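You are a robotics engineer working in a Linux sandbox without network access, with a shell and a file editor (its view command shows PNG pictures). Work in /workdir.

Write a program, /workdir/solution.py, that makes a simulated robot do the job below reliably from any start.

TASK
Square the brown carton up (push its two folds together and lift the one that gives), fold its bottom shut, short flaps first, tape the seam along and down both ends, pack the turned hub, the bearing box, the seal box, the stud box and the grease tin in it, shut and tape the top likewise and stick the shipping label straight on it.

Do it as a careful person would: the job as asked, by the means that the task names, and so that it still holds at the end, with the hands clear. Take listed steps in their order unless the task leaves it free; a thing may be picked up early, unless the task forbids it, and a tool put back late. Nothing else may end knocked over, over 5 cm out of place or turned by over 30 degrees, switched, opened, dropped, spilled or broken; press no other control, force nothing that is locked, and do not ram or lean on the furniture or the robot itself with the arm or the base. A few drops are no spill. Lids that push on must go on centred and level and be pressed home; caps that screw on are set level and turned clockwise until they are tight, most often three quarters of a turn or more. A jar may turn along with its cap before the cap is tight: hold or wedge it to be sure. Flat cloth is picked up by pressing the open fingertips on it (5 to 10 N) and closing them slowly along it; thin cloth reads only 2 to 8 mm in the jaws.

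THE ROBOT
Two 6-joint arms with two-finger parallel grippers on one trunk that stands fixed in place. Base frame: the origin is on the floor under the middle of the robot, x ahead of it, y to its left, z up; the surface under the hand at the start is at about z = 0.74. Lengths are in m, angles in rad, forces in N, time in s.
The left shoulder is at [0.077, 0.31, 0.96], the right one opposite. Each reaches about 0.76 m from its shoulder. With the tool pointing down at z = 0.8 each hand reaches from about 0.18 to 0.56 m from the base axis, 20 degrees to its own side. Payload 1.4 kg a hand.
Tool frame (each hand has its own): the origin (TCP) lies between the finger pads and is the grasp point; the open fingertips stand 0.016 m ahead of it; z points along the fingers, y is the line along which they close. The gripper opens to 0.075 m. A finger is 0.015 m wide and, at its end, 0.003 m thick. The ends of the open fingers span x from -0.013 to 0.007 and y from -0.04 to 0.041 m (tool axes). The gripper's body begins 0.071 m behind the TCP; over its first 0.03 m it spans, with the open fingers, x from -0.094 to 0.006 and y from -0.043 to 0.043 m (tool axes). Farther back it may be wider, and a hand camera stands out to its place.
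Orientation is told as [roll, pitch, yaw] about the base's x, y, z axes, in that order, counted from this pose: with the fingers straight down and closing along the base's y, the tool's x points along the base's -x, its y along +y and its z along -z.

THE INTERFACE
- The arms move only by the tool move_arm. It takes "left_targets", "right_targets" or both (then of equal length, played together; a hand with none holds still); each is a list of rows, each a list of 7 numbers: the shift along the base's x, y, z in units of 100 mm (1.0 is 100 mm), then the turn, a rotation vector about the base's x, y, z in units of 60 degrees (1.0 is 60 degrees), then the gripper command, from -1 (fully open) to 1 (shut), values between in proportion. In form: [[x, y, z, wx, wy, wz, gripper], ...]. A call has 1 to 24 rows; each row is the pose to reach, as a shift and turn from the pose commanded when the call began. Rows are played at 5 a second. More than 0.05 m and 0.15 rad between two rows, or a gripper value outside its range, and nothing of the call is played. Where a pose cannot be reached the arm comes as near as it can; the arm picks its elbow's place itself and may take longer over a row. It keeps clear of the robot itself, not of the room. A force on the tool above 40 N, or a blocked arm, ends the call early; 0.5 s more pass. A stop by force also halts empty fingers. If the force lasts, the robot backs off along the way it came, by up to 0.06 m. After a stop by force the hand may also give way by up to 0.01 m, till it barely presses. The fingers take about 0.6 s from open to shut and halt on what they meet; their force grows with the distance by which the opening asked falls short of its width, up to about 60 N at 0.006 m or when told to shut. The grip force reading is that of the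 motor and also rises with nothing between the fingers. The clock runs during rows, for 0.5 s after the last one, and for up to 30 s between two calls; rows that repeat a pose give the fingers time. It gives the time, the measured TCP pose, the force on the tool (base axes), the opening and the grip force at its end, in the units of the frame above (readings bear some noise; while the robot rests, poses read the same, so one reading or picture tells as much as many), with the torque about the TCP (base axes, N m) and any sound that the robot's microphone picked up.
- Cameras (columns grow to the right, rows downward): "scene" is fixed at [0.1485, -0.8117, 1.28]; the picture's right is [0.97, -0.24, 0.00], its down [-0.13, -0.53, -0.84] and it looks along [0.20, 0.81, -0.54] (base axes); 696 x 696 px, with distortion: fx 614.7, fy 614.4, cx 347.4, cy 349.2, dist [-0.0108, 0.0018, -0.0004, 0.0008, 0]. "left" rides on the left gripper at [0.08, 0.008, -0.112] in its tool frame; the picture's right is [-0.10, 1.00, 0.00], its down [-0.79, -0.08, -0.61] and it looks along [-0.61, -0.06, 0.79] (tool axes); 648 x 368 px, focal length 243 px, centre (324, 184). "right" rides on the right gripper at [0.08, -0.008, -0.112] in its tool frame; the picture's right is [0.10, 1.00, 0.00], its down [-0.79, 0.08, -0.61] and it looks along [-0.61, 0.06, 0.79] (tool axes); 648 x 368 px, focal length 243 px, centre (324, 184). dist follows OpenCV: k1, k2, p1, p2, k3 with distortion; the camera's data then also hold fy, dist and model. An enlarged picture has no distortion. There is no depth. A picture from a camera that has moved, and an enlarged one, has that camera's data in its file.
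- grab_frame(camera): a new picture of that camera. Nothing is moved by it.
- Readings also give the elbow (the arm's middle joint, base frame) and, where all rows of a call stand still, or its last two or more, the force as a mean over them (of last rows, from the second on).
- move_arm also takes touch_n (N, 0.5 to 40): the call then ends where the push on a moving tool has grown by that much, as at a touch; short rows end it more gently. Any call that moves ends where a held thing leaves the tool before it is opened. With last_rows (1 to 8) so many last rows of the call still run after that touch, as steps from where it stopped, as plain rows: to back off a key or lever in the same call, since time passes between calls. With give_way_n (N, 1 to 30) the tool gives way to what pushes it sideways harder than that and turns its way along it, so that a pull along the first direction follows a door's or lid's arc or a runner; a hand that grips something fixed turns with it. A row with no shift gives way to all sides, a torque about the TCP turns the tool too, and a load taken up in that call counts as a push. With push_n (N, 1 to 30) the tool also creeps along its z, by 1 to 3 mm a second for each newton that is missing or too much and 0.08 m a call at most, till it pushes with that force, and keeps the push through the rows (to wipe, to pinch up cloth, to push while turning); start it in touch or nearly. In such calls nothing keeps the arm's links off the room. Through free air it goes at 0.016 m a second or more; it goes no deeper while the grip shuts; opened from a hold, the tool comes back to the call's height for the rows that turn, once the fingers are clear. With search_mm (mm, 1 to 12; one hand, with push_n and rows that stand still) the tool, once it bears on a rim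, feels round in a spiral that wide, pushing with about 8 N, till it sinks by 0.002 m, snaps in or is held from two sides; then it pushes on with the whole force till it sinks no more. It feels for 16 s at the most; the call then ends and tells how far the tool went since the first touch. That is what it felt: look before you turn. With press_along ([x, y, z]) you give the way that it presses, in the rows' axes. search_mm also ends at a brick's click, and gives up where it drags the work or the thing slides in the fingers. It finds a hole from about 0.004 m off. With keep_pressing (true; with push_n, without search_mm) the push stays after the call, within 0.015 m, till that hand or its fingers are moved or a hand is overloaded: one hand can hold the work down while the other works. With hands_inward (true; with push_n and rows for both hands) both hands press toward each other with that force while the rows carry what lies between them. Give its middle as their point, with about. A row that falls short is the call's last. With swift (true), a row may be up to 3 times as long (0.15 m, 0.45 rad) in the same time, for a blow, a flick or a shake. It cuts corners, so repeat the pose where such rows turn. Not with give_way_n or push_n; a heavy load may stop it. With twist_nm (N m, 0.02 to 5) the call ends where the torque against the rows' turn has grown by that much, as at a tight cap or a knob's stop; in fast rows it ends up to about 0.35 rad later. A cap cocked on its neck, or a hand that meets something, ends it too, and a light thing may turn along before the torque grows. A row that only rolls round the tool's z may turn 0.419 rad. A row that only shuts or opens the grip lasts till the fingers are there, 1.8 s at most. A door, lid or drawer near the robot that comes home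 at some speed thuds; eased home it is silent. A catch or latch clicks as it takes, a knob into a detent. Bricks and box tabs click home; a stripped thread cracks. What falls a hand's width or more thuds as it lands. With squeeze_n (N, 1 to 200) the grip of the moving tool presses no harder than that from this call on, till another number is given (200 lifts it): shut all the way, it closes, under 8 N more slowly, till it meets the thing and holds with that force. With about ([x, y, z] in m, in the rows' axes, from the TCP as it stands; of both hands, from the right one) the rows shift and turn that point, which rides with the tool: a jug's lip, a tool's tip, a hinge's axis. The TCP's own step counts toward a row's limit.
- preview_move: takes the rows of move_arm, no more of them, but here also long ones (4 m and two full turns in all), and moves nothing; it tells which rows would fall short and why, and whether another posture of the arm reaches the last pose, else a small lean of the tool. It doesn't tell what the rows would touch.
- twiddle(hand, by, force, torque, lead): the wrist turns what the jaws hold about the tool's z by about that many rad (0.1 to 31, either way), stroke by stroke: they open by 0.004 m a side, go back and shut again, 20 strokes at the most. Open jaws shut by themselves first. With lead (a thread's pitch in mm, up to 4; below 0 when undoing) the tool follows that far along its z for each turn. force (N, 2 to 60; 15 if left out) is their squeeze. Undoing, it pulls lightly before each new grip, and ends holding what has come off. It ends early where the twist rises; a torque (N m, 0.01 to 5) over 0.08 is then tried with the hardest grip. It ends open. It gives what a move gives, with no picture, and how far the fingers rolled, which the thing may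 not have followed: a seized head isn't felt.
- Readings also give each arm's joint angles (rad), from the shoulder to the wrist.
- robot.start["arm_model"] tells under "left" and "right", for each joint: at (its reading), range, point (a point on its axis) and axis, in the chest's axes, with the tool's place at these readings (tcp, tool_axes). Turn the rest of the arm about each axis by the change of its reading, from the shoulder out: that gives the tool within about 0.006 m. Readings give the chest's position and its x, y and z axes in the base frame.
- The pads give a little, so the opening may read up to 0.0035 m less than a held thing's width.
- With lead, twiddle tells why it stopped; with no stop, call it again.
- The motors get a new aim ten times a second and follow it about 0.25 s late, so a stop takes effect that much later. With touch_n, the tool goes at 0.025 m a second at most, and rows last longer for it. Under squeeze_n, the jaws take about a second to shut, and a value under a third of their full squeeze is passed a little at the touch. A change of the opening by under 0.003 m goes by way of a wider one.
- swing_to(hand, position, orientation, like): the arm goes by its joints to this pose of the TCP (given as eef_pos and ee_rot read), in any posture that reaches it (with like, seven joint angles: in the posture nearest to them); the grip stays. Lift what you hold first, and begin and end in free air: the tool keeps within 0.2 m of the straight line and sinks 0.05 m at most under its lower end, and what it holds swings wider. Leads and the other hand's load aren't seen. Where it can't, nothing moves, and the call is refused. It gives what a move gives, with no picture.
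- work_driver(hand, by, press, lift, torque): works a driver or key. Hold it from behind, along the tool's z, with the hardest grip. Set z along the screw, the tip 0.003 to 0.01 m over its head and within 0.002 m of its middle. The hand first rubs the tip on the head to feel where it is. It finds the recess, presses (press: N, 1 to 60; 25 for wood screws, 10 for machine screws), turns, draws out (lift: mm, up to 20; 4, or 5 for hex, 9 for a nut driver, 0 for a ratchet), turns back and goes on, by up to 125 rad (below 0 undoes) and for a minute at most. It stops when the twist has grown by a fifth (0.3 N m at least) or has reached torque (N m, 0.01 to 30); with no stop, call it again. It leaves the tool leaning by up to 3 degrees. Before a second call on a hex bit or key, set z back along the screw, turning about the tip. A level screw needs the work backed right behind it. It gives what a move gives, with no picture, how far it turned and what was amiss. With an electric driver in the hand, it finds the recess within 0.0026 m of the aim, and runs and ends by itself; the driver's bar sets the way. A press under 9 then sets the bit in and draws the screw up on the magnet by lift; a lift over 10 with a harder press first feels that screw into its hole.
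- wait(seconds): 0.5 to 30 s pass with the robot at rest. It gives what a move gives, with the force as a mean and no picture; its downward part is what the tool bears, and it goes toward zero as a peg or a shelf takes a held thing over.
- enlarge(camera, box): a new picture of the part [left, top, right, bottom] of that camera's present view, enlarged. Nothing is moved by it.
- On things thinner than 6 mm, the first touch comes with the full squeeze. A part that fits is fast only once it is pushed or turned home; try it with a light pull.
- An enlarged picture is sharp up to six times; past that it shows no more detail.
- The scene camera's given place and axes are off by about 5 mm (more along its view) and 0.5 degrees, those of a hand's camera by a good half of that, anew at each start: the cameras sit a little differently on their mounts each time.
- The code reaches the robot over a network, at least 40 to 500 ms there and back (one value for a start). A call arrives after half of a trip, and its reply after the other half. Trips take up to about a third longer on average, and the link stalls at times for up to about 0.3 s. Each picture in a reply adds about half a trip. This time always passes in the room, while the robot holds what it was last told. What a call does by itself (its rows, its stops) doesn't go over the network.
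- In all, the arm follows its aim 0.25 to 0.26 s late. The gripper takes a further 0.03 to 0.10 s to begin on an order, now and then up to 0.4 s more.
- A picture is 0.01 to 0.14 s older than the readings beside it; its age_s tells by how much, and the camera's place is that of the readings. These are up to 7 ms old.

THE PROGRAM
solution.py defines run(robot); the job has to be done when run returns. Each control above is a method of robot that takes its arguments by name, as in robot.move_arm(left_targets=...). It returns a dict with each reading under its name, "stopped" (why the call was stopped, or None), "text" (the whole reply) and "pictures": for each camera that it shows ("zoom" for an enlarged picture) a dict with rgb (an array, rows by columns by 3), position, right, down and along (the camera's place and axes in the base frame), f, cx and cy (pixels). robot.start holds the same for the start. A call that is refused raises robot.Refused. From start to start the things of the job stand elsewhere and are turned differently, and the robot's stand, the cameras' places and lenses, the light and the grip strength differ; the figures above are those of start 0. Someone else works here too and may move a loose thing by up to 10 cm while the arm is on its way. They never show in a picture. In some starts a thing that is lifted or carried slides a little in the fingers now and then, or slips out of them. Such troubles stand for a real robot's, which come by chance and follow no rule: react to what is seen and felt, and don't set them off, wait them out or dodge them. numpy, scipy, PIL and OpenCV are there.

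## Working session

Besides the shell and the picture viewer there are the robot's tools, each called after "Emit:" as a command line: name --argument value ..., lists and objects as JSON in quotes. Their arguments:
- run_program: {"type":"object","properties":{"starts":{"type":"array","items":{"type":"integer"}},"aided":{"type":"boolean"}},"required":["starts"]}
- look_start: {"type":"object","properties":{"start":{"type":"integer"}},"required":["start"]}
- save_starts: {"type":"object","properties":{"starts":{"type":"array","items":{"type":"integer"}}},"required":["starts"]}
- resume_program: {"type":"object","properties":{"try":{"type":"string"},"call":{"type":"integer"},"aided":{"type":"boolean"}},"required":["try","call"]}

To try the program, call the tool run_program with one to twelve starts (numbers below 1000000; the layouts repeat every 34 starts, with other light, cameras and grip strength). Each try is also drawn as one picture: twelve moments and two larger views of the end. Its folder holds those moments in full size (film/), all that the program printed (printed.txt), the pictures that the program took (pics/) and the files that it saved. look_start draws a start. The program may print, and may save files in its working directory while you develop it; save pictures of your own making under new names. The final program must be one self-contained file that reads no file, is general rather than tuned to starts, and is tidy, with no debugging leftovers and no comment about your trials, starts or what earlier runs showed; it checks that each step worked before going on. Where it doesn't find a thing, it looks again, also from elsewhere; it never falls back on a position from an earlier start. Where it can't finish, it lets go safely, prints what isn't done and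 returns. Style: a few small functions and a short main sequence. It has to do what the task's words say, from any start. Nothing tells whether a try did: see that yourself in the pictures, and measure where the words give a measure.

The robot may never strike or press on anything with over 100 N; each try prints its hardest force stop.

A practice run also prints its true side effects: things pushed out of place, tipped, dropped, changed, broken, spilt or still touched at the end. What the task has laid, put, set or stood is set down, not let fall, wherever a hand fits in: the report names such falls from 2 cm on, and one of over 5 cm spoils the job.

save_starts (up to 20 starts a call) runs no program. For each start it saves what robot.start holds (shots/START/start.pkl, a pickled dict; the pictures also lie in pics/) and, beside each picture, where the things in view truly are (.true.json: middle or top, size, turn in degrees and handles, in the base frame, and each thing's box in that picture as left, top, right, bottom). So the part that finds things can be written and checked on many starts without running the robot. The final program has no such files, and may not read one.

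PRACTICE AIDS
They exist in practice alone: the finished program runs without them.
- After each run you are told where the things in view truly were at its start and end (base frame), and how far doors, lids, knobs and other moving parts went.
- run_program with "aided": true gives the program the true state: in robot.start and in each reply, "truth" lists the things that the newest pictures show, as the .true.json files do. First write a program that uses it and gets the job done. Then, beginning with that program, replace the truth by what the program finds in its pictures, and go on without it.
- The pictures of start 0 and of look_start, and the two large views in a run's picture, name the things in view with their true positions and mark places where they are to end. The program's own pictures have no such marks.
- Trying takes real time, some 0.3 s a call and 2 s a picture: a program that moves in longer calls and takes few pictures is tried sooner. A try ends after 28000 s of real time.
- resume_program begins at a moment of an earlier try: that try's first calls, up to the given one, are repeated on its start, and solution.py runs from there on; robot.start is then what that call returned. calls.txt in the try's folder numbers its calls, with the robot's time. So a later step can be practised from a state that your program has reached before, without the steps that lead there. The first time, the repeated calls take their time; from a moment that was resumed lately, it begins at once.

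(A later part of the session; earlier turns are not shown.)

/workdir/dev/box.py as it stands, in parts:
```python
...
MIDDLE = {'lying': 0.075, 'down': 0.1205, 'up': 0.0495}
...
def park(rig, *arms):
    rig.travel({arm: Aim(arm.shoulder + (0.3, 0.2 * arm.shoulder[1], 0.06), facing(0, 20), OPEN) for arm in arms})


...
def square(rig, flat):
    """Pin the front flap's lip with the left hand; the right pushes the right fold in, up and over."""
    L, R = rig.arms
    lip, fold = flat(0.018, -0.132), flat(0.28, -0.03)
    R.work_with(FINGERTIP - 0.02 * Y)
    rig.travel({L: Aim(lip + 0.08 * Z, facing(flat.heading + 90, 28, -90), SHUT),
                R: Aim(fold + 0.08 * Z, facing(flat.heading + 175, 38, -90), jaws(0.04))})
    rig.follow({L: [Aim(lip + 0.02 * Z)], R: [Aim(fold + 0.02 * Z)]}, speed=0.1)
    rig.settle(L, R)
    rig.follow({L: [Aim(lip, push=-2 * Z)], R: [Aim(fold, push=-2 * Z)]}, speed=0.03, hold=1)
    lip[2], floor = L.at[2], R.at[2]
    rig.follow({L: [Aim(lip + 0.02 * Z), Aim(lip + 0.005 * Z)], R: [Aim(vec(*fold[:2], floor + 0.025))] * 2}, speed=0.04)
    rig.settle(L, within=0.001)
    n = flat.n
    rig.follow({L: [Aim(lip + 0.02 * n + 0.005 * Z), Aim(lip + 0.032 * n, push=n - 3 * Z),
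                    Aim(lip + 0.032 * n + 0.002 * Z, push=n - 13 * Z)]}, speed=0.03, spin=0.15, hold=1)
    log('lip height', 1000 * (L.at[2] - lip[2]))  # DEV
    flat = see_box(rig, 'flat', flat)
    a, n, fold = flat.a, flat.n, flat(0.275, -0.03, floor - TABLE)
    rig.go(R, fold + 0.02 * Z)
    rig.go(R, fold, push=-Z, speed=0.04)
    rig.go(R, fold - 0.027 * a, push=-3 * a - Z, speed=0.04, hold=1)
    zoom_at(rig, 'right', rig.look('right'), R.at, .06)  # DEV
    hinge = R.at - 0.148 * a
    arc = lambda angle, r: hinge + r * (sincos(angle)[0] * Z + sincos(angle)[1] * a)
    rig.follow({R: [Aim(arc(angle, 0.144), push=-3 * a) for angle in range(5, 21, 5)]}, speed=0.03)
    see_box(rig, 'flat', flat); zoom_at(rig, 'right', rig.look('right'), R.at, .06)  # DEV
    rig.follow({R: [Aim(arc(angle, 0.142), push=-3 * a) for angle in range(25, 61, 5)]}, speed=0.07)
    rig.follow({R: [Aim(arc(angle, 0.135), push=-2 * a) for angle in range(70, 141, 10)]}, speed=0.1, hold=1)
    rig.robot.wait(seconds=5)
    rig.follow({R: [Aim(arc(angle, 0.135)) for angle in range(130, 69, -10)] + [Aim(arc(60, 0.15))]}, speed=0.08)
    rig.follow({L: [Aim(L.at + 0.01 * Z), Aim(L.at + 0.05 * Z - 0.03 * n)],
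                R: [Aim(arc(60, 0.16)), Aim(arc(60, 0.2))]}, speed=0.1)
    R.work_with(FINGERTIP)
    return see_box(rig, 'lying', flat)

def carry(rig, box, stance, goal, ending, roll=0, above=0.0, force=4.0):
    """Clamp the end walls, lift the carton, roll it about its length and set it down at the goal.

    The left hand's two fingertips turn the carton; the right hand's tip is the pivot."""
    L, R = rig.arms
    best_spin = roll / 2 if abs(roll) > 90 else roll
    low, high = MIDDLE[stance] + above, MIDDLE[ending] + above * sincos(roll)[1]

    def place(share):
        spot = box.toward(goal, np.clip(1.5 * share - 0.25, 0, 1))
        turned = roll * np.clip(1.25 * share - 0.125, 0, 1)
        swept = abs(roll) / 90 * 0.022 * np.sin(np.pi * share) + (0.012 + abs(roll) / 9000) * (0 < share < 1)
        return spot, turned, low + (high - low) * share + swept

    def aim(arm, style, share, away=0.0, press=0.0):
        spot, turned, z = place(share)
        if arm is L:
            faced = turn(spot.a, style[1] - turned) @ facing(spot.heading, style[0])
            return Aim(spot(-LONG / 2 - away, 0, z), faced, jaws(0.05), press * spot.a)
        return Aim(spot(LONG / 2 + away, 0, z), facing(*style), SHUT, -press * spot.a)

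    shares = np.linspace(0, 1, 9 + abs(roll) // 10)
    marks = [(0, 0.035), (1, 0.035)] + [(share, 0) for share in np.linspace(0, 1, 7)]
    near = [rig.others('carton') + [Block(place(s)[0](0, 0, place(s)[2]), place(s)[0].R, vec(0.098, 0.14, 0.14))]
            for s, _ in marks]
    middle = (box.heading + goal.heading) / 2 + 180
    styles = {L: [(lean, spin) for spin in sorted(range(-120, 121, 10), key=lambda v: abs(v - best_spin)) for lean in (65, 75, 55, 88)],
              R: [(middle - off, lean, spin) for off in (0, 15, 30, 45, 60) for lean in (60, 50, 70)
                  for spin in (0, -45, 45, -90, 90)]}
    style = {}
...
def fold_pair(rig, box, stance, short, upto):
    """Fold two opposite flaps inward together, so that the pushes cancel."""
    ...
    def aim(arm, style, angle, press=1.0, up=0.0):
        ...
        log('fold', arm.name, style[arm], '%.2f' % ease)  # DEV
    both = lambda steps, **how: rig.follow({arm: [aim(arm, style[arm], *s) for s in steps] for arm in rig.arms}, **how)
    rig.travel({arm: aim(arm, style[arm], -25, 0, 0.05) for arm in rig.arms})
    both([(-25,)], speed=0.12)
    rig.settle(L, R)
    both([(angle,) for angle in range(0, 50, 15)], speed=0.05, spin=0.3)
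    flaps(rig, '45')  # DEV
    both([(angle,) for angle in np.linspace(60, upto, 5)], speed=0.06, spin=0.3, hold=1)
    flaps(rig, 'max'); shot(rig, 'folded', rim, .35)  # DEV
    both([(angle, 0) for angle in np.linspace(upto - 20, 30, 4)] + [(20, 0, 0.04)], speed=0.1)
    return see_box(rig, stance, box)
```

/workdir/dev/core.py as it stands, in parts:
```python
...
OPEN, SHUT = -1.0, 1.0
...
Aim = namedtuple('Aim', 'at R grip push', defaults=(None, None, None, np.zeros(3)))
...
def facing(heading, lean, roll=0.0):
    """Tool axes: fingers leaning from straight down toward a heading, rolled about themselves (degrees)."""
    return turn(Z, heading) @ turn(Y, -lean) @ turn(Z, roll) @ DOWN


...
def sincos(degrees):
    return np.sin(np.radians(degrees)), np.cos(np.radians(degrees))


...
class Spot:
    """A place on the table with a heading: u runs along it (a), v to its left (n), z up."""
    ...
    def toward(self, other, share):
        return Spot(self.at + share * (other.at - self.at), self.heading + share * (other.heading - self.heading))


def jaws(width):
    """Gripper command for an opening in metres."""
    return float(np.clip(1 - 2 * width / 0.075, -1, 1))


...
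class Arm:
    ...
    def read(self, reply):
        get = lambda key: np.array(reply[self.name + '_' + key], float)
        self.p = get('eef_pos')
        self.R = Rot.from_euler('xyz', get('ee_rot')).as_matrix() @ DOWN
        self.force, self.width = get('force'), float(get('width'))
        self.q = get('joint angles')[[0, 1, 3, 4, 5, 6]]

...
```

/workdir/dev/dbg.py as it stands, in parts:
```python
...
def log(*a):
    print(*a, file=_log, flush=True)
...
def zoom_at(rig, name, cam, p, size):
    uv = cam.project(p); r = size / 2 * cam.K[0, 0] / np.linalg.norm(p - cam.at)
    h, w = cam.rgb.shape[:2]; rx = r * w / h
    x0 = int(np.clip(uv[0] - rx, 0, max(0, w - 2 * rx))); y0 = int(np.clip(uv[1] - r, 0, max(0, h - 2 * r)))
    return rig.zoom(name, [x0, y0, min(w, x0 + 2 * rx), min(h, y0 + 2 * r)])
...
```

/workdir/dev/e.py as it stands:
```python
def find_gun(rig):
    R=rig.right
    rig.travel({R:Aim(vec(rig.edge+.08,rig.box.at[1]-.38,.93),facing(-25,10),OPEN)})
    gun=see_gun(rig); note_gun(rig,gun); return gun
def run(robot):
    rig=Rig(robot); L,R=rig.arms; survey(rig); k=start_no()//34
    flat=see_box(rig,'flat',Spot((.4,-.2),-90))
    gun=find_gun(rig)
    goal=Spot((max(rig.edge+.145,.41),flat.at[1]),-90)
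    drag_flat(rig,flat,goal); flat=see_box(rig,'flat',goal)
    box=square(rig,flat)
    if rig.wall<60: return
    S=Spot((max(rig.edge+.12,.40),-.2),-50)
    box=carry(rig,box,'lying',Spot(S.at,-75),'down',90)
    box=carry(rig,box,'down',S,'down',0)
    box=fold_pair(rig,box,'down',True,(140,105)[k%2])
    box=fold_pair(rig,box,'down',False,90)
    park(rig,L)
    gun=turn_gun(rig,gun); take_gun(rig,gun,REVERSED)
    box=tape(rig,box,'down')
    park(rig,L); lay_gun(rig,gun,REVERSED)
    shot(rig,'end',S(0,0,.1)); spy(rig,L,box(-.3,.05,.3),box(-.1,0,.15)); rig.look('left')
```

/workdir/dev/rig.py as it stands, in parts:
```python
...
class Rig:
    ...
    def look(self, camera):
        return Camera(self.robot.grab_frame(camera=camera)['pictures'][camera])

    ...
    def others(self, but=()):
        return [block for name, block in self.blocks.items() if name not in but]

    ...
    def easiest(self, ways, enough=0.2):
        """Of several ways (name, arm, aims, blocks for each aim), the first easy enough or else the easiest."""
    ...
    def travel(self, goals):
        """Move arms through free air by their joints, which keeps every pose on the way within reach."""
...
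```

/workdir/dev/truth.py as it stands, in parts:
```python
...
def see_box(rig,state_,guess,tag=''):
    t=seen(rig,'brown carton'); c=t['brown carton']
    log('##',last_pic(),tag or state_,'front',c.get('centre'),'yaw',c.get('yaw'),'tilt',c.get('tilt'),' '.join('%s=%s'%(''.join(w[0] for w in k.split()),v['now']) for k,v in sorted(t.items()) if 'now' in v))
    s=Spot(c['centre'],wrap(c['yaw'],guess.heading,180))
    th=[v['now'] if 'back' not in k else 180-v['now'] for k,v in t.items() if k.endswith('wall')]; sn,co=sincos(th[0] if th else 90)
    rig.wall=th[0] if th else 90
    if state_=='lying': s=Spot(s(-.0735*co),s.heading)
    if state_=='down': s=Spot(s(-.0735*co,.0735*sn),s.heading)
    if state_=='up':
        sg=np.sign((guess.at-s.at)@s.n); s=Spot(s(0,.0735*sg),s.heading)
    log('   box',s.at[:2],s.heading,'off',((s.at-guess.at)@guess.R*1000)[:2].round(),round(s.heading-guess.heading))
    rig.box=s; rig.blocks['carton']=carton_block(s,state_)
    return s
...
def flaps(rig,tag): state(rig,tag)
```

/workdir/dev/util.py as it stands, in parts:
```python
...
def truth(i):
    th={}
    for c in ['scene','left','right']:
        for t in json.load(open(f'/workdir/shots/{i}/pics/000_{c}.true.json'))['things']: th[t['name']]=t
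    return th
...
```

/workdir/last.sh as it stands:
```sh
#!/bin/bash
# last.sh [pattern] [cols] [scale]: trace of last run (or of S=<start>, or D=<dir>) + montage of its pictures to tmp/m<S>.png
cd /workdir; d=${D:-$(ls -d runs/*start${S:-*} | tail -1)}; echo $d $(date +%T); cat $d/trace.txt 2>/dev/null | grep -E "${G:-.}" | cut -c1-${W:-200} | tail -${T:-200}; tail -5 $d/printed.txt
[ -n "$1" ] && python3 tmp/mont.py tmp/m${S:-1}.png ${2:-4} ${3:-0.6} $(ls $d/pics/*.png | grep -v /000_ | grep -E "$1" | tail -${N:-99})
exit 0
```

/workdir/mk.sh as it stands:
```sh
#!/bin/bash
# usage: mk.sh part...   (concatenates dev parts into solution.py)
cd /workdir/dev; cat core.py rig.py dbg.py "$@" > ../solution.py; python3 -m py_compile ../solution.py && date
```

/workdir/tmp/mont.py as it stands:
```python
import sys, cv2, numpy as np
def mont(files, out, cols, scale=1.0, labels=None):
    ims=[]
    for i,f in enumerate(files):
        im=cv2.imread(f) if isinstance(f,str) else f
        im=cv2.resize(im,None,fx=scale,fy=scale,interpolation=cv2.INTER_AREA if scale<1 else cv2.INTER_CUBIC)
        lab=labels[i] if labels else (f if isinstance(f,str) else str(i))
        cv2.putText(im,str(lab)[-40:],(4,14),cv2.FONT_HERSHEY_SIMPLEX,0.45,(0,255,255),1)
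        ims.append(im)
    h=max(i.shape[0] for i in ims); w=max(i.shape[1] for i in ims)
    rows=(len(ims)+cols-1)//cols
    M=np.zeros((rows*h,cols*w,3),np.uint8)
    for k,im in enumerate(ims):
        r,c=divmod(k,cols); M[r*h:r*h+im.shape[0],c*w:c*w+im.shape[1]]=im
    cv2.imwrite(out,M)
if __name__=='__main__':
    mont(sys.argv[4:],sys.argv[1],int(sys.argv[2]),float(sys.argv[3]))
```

```bash
cd /workdir; for s in 7 35 59; do S=$s G='^(##|   box|carry|fold|gun r|lip)|reach|heard|force|blocked' W=170 ./last.sh; done
```

```text
runs/035_start7 16:00:48
## 004 flat front [0.45, -0.125, 0.742] yaw -90.0 tilt 0 bbf=0.0 bw=178.0 fbf=0.0 ftf=0.0 lbf=0.0 ltf=0.0 lw=2.0 rbf=-0.0
   box [ 0.45  -0.125] -90.0 off [-75.  50.] 0
## 015 flat front [0.45, -0.125, 0.742] yaw -90.0 tilt 0 bbf=0.0 bw=178.0 lbf=0.0 ltf=0.0 lw=2.0 rbf=-0.0 rtf=-0.0 rw=2.0
   box [ 0.45  -0.125] -90.0 off [0. 9.] 0
lip height 0.06719026802581851
## 027 flat front [0.469, -0.132, 0.742] yaw -93.0 tilt 0 bbf=0.0 bw=178.0 fbf=-0.1 lbf=0.2 lw=2.0 rbf=-0.0 rw=2.0
   box [ 0.469 -0.132] -93.0 off [ 7. 19.] -3
## 035 flat front [0.469, -0.132, 0.742] yaw -93.0 tilt 0 bbf=0.0 bw=178.0 fbf=-0.1 lbf=0.2 lw=2.0 rbf=-0.0 rtf=-0.0 rw=2.0
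   box [ 0.469 -0.132] -93.0 off [0. 0.] 0
## 046 lying front [0.469, -0.132, 0.742] yaw -93.0 tilt 0 bbf=0.0 btf=0.0 bw=178.0 fbf=-0.1 lbf=0.2 lw=2.0 rbf=-0.0 rw=2.0
   box [ 0.473 -0.059] -93.0 off [-73.  -0.] 0
runs/035_start35 16:00:48
## 004 flat front [0.422, -0.204, 0.742] yaw -124.0 tilt 0 bbf=0.0 bw=178.0 fbf=0.0 ftf=0.0 lbf=0.0 ltf=0.0 lw=2.0 rbf=-0.0
   box [ 0.422 -0.204] -124.0 off [ 4. 22.] -34
## 017 flat front [0.409, -0.202, 0.742] yaw -93.0 tilt 0 bbf=0.0 btf=0.0 bw=178.0 lbf=0.0 ltf=0.0 lw=2.0 rbf=-0.0 rtf=-0.0 rw=2.0
   box [ 0.409 -0.202] -93.0 off [-2. -1.] -3
lip height -0.734762570497538
## 028 flat front [0.418, -0.206, 0.742] yaw -94.0 tilt 0 bbf=0.0 bw=178.0 fbf=-0.1 lbf=0.2 lw=2.0 rbf=-0.0 rtf=-0.0 rw=2.0
   box [ 0.418 -0.206] -94.0 off [4. 9.] -1
## 036 flat front [0.42, -0.203, 0.742] yaw -93.0 tilt 0 bbf=0.0 bw=162.0 fbf=-0.1 lbf=0.2 lw=18.0 rbf=-0.0 rtf=-0.0 rw=18.0
   box [ 0.42  -0.203] -93.0 off [-3.  2.] 1
## 047 lying front [0.421, -0.201, 0.742] yaw -92.0 tilt 0 bbf=0.0 bw=90.1 fbf=-0.1 lbf=0.2 lw=89.9 rbf=-0.0 rtf=-0.0 rw=89.9
   box [ 0.421 -0.201] -92.0 off [-5.  3.] 2
carry left (65, 50) 0.20
carry right (66.5, 60, -90) 0.20
## 062 down front [0.394, -0.223, 0.861] yaw -42.0 tilt 90 fbf=0.0 ftf=1.3 lbf=0.2 ltf=0.0 lw=67.1 rbf=-0.0 rtf=-0.0 rw=67.1
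   box [ 0.418 -0.154] -42.0 off [-40.  29.] 33
carry left (65, 0) 0.20
carry right (74.0, 70, 0) -0.17
## 077 down front [0.365, -0.229, 0.861] yaw -38.0 tilt 90 fbf=0.0 ftf=0.9 lbf=0.2 ltf=0.0 lw=73.9 rbf=-0.0 rtf=-0.0 rw=73.9
   box [ 0.392 -0.161] -38.0 off [-35.  19.] 12
fold left (0, 55, 0) 0.06
fold right (-40, 45, 0) -0.16
## 085 45 front [0.374, -0.24, 0.861] yaw -38.0 tilt 90 bbf=0.0 bw=105.4 fbf=0.0 lbf=1.6 ltf=0.0 lw=74.6 rbf=-0.7 rw=74.6
## 087 max front [0.385, -0.252, 0.861] yaw -36.0 tilt 90 bbf=0.0 bw=105.9 fbf=-1.7 lbf=14.8 ltf=0.0 lw=74.1 rbf=0.6 rw=74.1
## 090 down front [0.386, -0.255, 0.861] yaw -36.0 tilt 90 bbf=0.0 bw=111.9 fbf=-1.0 lbf=1.4 ltf=0.0 lw=68.1 rbf=1.5 rw=68.1
   box [ 0.404 -0.184] -36.0 off [ 23. -11.] 2
fold left (45, 55, 0) 0.06
fold right (35, 45, 0) 0.06
## 096 45 front [0.381, -0.209, 0.861] yaw -7.0 tilt 90 bbf=0.7 bw=160.2 fbf=3.0 ftf=0.5 lbf=-1.6 lw=19.8 rbf=-0.2 rw=19.8
## 098 max front [0.38, -0.208, 0.861] yaw -6.0 tilt 90 bbf=-1.8 bw=165.7 fbf=3.3 ftf=1.4 lbf=-3.5 ltf=-0.4 lw=14.3 rbf=-0.2
## 101 down front [0.387, -0.201, 0.861] yaw -25.0 tilt 90 bbf=-0.5 bw=130.3 fbf=1.4 lbf=-0.9 ltf=-0.6 lw=49.7 rbf=-0.2 rw=49.7
   box [ 0.368 -0.13 ] -25.0 off [-61.  22.] 11
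gun rest [ 0.394 -0.61   0.74 ] 40.0 0.15
## 143 down front [0.437, -0.171, 0.861] yaw 0.0 tilt 90 bbf=-0.5 fbf=1.4 ftf=0.8 lbf=-0.9 ltf=-0.6 lw=51.7 rbf=-0.2 rw=51.7
   box [ 0.391 -0.113] 0.0 off [15. 25.] 25
## 153 half front [0.334, -0.17, 0.859] yaw 43.0 tilt 124 bbf=-0.5 bw=169.1 fbf=-1.7 ftf=0.6 lbf=2.4 ltf=0.2 lw=10.9 rbf=-0.2
L t211 at 317,-103,896 e -74,-46,-34 d 11,17,35 F 0,-2,2 w60.4  left hand out of reach, approached as far as the arm can:row 4 (row 4: the arm would meet the other arm; s
R t212 at 375,-125,881 e 24,-12,-41 d -1,22,-3 F 1,-1,-2 w21.8  right hand out of reach, approached as far as the arm can:row 1 (row 1: the arm would meet the other arm; 
## 158 steady front [0.35, -0.202, 0.794] yaw 37.0 tilt 163 bbf=2.4 bw=157.0 fbf=-0.5 lbf=0.5 lw=23.0 rbf=-0.9 rtf=-0.8 rw=23.0
## 165 finish front [0.346, -0.203, 0.79] yaw 36.0 tilt 159 bbf=1.2 bw=156.6 fbf=-0.5 lbf=0.5 lw=23.4 rbf=-0.9 rtf=-0.8 rw=23.4
## 173 down front [0.346, -0.203, 0.79] yaw 36.0 tilt 159 bbf=1.2 btf=1.3 bw=156.6 fbf=-0.5 lbf=0.5 rbf=-0.9 rtf=-0.8 rw=23.4
   box [ 0.274 -0.219] 36.0 off [-117. -106.] 36
L t271 at 125,-309,1006 e 1,-3,39 d -4,-1,-1 F 0,1,2 w75.1  left hand out of reach, approached as far as the arm can:row 1 (row 1: the arm would meet the other arm; short
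runs/035_start59 16:00:48
## 004 flat front [0.458, -0.148, 0.742] yaw -90.0 tilt 0 bbf=0.0 btf=0.0 bw=178.0 fbf=0.0 lbf=0.0 lw=2.0 rbf=-0.0 rw=2.0
   box [ 0.458 -0.148] -90.0 off [-52.  58.] 0
## 016 flat front [0.462, -0.149, 0.742] yaw -89.0 tilt 0 bbf=0.0 bw=178.0 lbf=0.0 ltf=0.0 lw=2.0 rbf=-0.0 rtf=-0.0 rw=2.0
   box [ 0.462 -0.149] -89.0 off [ 1. -3.] 1
lip height 0.03125300376316531
## 030 flat front [0.475, -0.153, 0.742] yaw -92.0 tilt 0 bbf=0.0 bw=178.0 fbf=-0.1 lbf=0.4 lw=2.0 rbf=-0.0 rtf=-0.0 rw=2.0
   box [ 0.475 -0.153] -92.0 off [ 4. 13.] -3
## 038 flat front [0.476, -0.15, 0.742] yaw -91.0 tilt 0 bbf=0.0 bw=162.8 fbf=-0.1 lbf=0.4 lw=17.2 rbf=-0.0 rtf=-0.0 rw=17.2
   box [ 0.476 -0.15 ] -91.0 off [-3.  1.] 1
## 049 lying front [0.477, -0.148, 0.742] yaw -90.0 tilt 0 bbf=0.0 bw=100.6 fbf=-0.1 lbf=0.4 lw=79.4 rbf=-0.0 rtf=-0.0 rw=79.4
   box [ 0.477 -0.134] -90.0 off [-19.   1.] 2
carry left (65, 60) 0.20
carry right (67.5, 60, -90) 0.20
## 066 down front [0.326, -0.201, 0.861] yaw -96.0 tilt 90 bbf=0.0 btf=0.0 bw=82.2 lbf=0.4 ltf=0.0 lw=97.8 rbf=-0.0 rtf=-0.0 rw=97.8
   box [ 0.397 -0.219] -96.0 off [  7. -46.] -21
carry left (65, 0) 0.20
carry right (77.0, 60, -45) 0.15
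## 082 down front [0.389, -0.245, 0.861] yaw -50.0 tilt 90 bw=89.8 fbf=0.0 lbf=0.4 ltf=0.0 lw=90.2 rbf=-0.0 rtf=-0.0 rw=90.2
   box [ 0.445 -0.198] -50.0 off [2. 6.] 0
fold left (0, 55, -20) 0.06
fold right (-40, 35, 20) -0.15
## 088 45 front [0.386, -0.242, 0.861] yaw -50.0 tilt 90 bbf=0.0 bw=90.8 fbf=0.0 lbf=51.5 ltf=0.0 lw=89.2 rbf=44.0 rw=89.2
## 090 max front [0.386, -0.242, 0.861] yaw -50.0 tilt 90 bbf=0.0 bw=90.8 fbf=0.0 lbf=147.5 ltf=0.0 lw=89.2 rbf=107.9 rw=89.2
## 093 down front [0.385, -0.241, 0.861] yaw -50.0 tilt 90 bbf=0.0 bw=91.1 fbf=0.0 lbf=79.7 ltf=0.0 lw=88.9 rbf=57.3 rw=88.9
   box [ 0.44  -0.193] -50.0 off [-7. -1.] 0
fold left (55, 55, 0) 0.06
fold right (45, 55, 0) 0.06
## 101 45 front [0.389, -0.238, 0.861] yaw -49.0 tilt 90 bbf=3.3 bw=91.1 fbf=6.5 ftf=-1.7 lbf=79.6 lw=88.9 rbf=57.3 rw=88.9
## 103 max front [0.402, -0.227, 0.86] yaw -49.0 tilt 91 bbf=3.2 bw=91.2 fbf=6.8 ftf=-13.2 lbf=79.6 lw=88.8 rbf=57.4 rw=88.8
## 106 down front [0.387, -0.234, 0.892] yaw -50.0 tilt 88 bbf=4.8 btf=4.4 bw=90.1 fbf=4.8 ftf=-1.2 lbf=79.4 lw=89.9 rbf=57.5 rw=89.9
   box [ 0.443 -0.187] -50.0 off [-3.  6.] 0
gun rest [ 0.461 -0.593  0.74 ] 40.0 0.15
## 145 down front [0.34, -0.182, 0.867] yaw -44.0 tilt 90 bbf=1.2 btf=4.4 bw=92.3 fbf=0.7 ftf=-0.2 lbf=152.3 ltf=0.0 lw=87.7 rbf=57.0
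   box [ 0.389 -0.127] -44.0 off [-81.  -3.] 6
## 155 half front [0.28, -0.124, 0.862] yaw -46.0 tilt 89 btf=3.5 bw=92.7 ftf=0.8 lbf=107.1 ltf=0.7 lw=87.3 rbf=51.9 rtf=-0.0 rw=87.3
L t220 at 349,-74,817 e -79,13,-113 d 35,13,35 F 0,0,0 w60.1  left hand out of reach, approached as far as the arm can:row 1 (row 1: the arm would meet the other arm; sho
R t222 at 385,-201,908 e 25,-102,-14 d 2,8,-12 F 7,-7,-1 w21.9  right hand out of reach, approached as far as the arm can:row 4 (row 4: the arm would meet the other arm; 
L t225 at 346,-72,817 e -3,2,0 d 0,0,0 F -2,2,1 w0.2  left hand out of reach, approached as far as the arm can:row 1 (row 1: the arm would meet the other arm; short by 0.
## 163 steady front [0.263, -0.004, 0.928] yaw -97.0 tilt 127 bbf=-1.8 btf=8.4 bw=92.6 fbf=-4.3 lbf=86.8 lw=87.4 rbf=44.6 rtf=-0.0 rw=87.4
## 170 finish front [0.252, 0.004, 0.922] yaw -104.0 tilt 125 bbf=-4.4 btf=8.8 bw=91.6 fbf=-109.5 lbf=86.8 lw=88.4 rbf=98.2 rw=88.4
## 178 down front [0.261, 0.003, 0.915] yaw -113.0 tilt 103 bbf=-6.8 btf=4.9 bw=91.1 fbf=-62.4 lbf=87.3 rbf=59.3 rw=88.9
   box [ 0.329 -0.024] -113.0 off [-114.   32.] -69
```

```bash
cd /workdir; grep -A9 "lip height" runs/035_start7/trace.txt | cut -c1-110; for s in 35 59; do grep -A24 "carry right" runs/035_start$s/trace.txt | head -25 | cut -c1-110; done; python3 tmp/mont.py tmp/m1.png 5 0.5 $(ls runs/035_start7/pics/*zoom*.png | head -2) $(ls runs/035_start35/pics/*zoom*.png | head -5) $(ls runs/035_start59/pics/*zoom*.png | head -8)
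```

```text
lip height 0.06719026802581851
## 027 flat front [0.469, -0.132, 0.742] yaw -93.0 tilt 0 bbf=0.0 bw=178.0 fbf=-0.1 lbf=0.2 lw=2.0 rbf=-0.0 rw
   box [ 0.469 -0.132] -93.0 off [ 7. 19.] -3
R t31 at 426,-403,773 e 2,2,-1 d 0,-1,0 F -2,2,1 w39.8 
R t32 at 425,-406,760 e 1,-1,6 d 0,-1,0 F -1,-1,4 w39.7 
R t34 at 423,-380,754 e -3,-2,0 d 1,0,0 F 0,-4,3 w40.4 
R t38 at 421,-354,802 e -3,14,-1 d 3,1,0 F 1,0,-1 w40.0 
## 035 flat front [0.469, -0.132, 0.742] yaw -93.0 tilt 0 bbf=0.0 bw=178.0 fbf=-0.1 lbf=0.2 lw=2.0 rbf=-0.0 rt
   box [ 0.469 -0.132] -93.0 off [0. 0.] 0
R t40 at 425,-290,877 e -2,13,1 d 3,1,0 F 2,-1,0 w40.0 
carry right (66.5, 60, -90) 0.20
L t69 at 429,-56,969 e 0,-1,2 d 0,0,0 F 0,1,1 w49.6 
R t69 at 416,-341,817 e 0,0,2 d 0,0,0 F 1,0,0 w0.0 
L t71 at 425,-60,815 e -1,1,0 d 0,0,0 F 1,0,1 w49.6 
R t71 at 416,-341,817 e 0,0,2 d 0,0,0 F 0,1,1 w0.0 
L t72 at 426,-76,819 e 1,0,4 d 0,0,0 F 0,0,1 w49.6 
R t72 at 414,-327,811 e -2,-1,-4 d 0,1,0 F 0,-1,-1 w0.0 
L t73 at 425,-76,815 e 0,0,0 d 0,0,0 F 0,0,0 w49.6 
R t73 at 417,-326,816 e 1,-1,1 d 0,0,0 F 2,-3,-2 w0.0 
L t75 at 424,-95,816 e -1,1,1 d 0,0,0 F 0,6,1 w49.3 
R t75 at 422,-309,816 e 4,-3,1 d -1,-1,0 F 0,-6,0 w0.0 
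shot 047 clamp
L t79 at 395,-94,869 e -6,2,-12 d 2,1,0 F 1,3,0 w49.3 
R t79 at 425,-308,879 e 3,-3,-1 d -1,-1,0 F 1,-4,-1 w0.0 
shot 055 mid
L t83 at 378,-107,868 e 5,-9,8 d -1,-3,0 F -1,1,2 w49.3 
R t83 at 420,-290,868 e -7,11,8 d 2,2,1 F 0,1,1 w0.0 
shot 057 down
L t85 at 363,-66,855 e -1,-1,-6 d 1,0,0 F 1,0,1 w49.3 
R t85 at 439,-333,865 e 2,2,5 d 0,-1,0 F -2,2,0 w0.0 
## 062 down front [0.394, -0.223, 0.861] yaw -42.0 tilt 90 fbf=0.0 ftf=1.3 lbf=0.2 ltf=0.0 lw=67.1 rbf=-0.0 rt
   box [ 0.418 -0.154] -42.0 off [-40.  29.] 33
carry left (65, 0) 0.20
carry right (74.0, 70, 0) -0.17
L t92 at 289,-29,973 e 1,0,-1 d 0,0,0 F 1,0,1 w49.3 
carry right (67.5, 60, -90) 0.20
L t71 at 488,-27,984 e -1,-2,-2 d 0,1,0 F 0,-1,1 w49.5 
R t71 at 478,-276,817 e 1,-2,2 d 0,-1,0 F 0,-1,0 w0.0 
L t74 at 473,7,814 e -4,2,-1 d 0,0,0 F 0,1,1 w49.5 
R t74 at 478,-276,817 e 1,-2,2 d 0,-1,0 F 0,-1,1 w0.0 
L t74 at 476,-10,818 e -1,0,3 d 0,-1,0 F 1,-1,0 w49.5 
R t74 at 476,-260,813 e -1,-1,-2 d 0,0,0 F 0,-1,1 w0.0 
L t75 at 477,-10,816 e 0,0,1 d 0,0,0 F -2,0,0 w49.5 
R t75 at 476,-260,813 e -1,0,-2 d 0,0,0 F 0,-1,0 w0.0 
R t76 at 477,-259,815 e 0,0,0 d 0,0,0 F 3,-2,-1 w0.0 
L t78 at 479,-28,817 e 2,1,2 d 0,0,0 F 0,5,1 w49.5 
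R t78 at 478,-240,817 e 1,-1,2 d 0,0,0 F 0,-6,0 w0.0 
shot 049 clamp
L t82 at 452,-57,874 e 4,3,-6 d 1,0,1 F -2,4,0 w49.5 
R t82 at 473,-268,879 e 0,1,-1 d 0,0,0 F 2,-4,-1 w0.0 
shot 058 mid
L t87 at 417,-106,868 e 4,-7,7 d -1,-2,0 F 0,0,0 w49.5 
R t87 at 462,-292,866 e -5,9,6 d 1,2,1 F 1,0,0 w0.0 
shot 061 down
L t89 at 405,-66,855 e 1,-1,-5 d 0,1,0 F 1,-1,0 w49.6 
R t89 at 478,-334,865 e 2,1,4 d 0,0,0 F -2,2,0 w0.0 
## 066 down front [0.326, -0.201, 0.861] yaw -96.0 tilt 90 bbf=0.0 btf=0.0 bw=82.2 lbf=0.4 ltf=0.0 lw=97.8 rbf
   box [ 0.397 -0.219] -96.0 off [  7. -46.] -21
carry left (65, 0) 0.20
carry right (77.0, 60, -45) 0.15
```

View /workdir/tmp/m1.png

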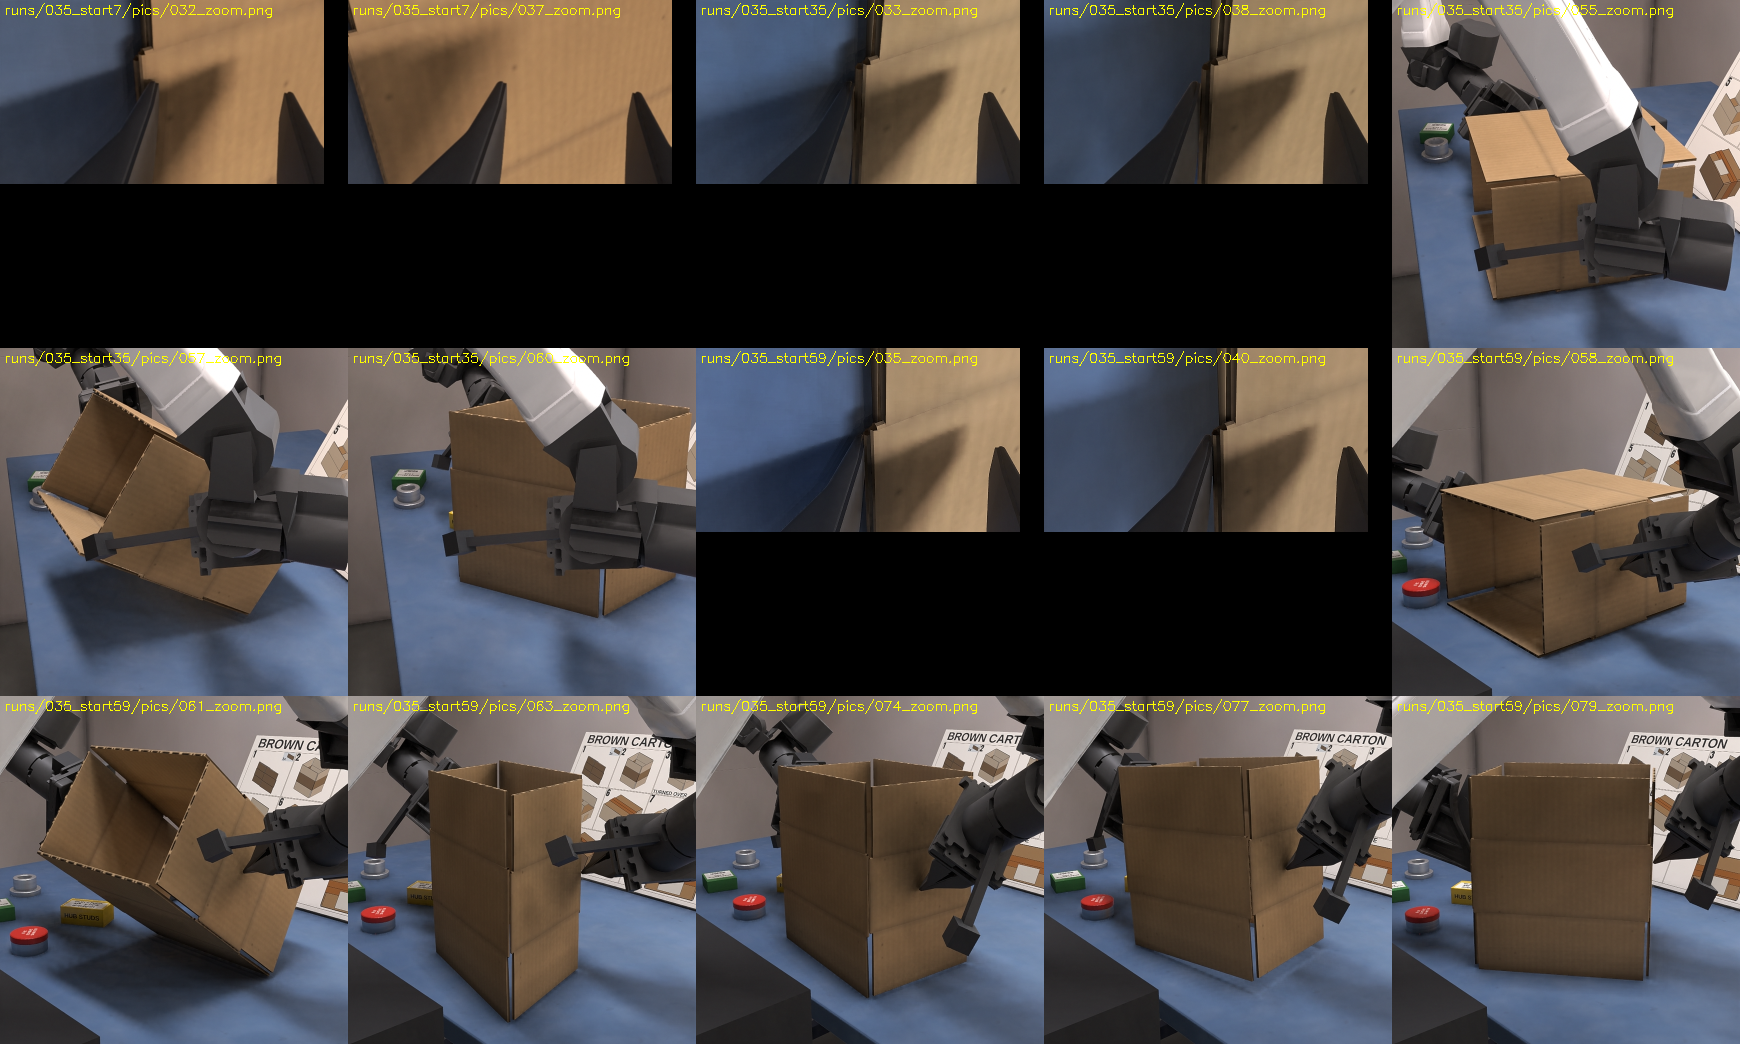

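```bash
cd /workdir
cat > tmp/edit1.py <<'EOF'
s=open('dev/box.py').read()
s=s.replace('''    rig.travel({L: Aim(lip + 0.08 * Z, facing(flat.heading + 90, 28, -90), SHUT),
                R: Aim(fold + 0.08 * Z, facing(flat.heading + 175, 38, -90), jaws(0.04))})
''','''    hooks = [Aim(fold, facing(flat.heading + 175, lean, -90), jaws(0.04)) for lean in (38, 33, 28, 23)]
    hook, ease = rig.easiest(((aim, R, [aim], [rig.others(('table', 'carton'))]) for aim in hooks), 0.15)
    log('hook', np.degrees(np.arccos(-hook.R[2, 2])), ease)  # DEV
    rig.travel({L: Aim(lip + 0.08 * Z, facing(flat.heading + 90, 28, -90), SHUT), R: hook._replace(at=fold + 0.08 * Z)})
''')
s=s.replace("    zoom_at(rig, 'right', rig.look('right'), R.at, .06)  # DEV\n","").replace("; zoom_at(rig, 'right', rig.look('right'), R.at, .06)","")
a=s.index("    low, high = MIDDLE[stance] + above"); b=s.index("    def aim(arm, style, share")
s=s[:a]+'''
    def place(share):
        done = np.clip(1.5 * share - 0.25, 0, 1)
        sine, cosine = sincos(abs(roll) * done)
        lowest = MIDDLE[stance] * cosine + MIDDLE[ending] * sine
        return box.toward(goal, done), roll * done, lowest + lift * min(1, 6 * share, 6 - 6 * share)

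'''+s[b:]
s=s.replace("roll=0, above=0.0, force=4.0):","roll=0, lift=0.025, force=4.5):").replace("faced, jaws(0.05), press * spot.a)","faced, jaws(0.06), press * spot.a)")
s=s.replace("shares = np.linspace(0, 1, 9 + abs(roll) // 10)","shares = np.linspace(0, 1, 19)")
s=s.replace("    flaps(rig, 'max'); shot","    rig.robot.wait(seconds=6 if short else 0.5)\n    flaps(rig, 'max'); shot")
open('dev/box.py','w').write(s)
s=open('dev/e.py').read()
a=s.index("    S=Spot("); b=s.index("    park(rig,L)")
s=s[:a]+'''    S1=Spot((max(rig.edge+.13,.41),-.17),-85); S=Spot((max(rig.edge+.12,.40),-.2),-50)
    box=carry(rig,box,'lying',S1,'down',90)
    for _ in range(2):
        if abs(rig.wall-90)<7 and abs(box.heading-S1.heading)<12: break
        box=carry(rig,box,'down',S1,'down',0,.012)
    box=fold_pair(rig,box,'down',True,140)
    if min(rig.now.get('left bottom flap',90),rig.now.get('right bottom flap',90))<75: return
    box=carry(rig,box,'down',S,'down',0,.012)
    box=fold_pair(rig,box,'down',False,90)
    if min(rig.now.get('front bottom flap',90),rig.now.get('back bottom flap',90))<35: return
'''+s[b:]
open('dev/e.py','w').write(s)
s=open('dev/truth.py').read()
s=s.replace("    rig.wall=","    rig.now={k:v['now'] for k,v in t.items() if 'now' in v}; rig.wall=")
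open('dev/truth.py','w').write(s)
EOF
python3 tmp/edit1.py; ./mk.sh truth.py box.py tape.py e.py
cat > sum.sh <<'EOF'
#!/bin/bash
# sum.sh starts...: compact trace of the last run of each start
cd /workdir; for s in "$@"; do S=$s G="${G:-^(##|   box|carry|fold|gun r|lip|hook|note)|reach|heard|force|blocked}" W=400 T=${T:-200} ./last.sh | sed -E 's/ (ftf|btf|ltf|rtf|fbf|bbf|lbf|rbf)=-?[01]\.[0-9]//g; s/ (bw|rw)=[0-9.]+//g; s/hand out of reach, approached as far as the arm can://; s/front \[([-0-9.]+), ([-0-9.]+), ([0-9.]+)\] yaw [-0-9.]+/z\3/' | awk '/^   box/{sub(/^   /," | "); printf "%s",$0; next}{printf "\n%s",$0}' | cut -c1-${W:-170}; done; echo
EOF
chmod +x sum.sh
```

```text
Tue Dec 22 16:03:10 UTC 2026
```

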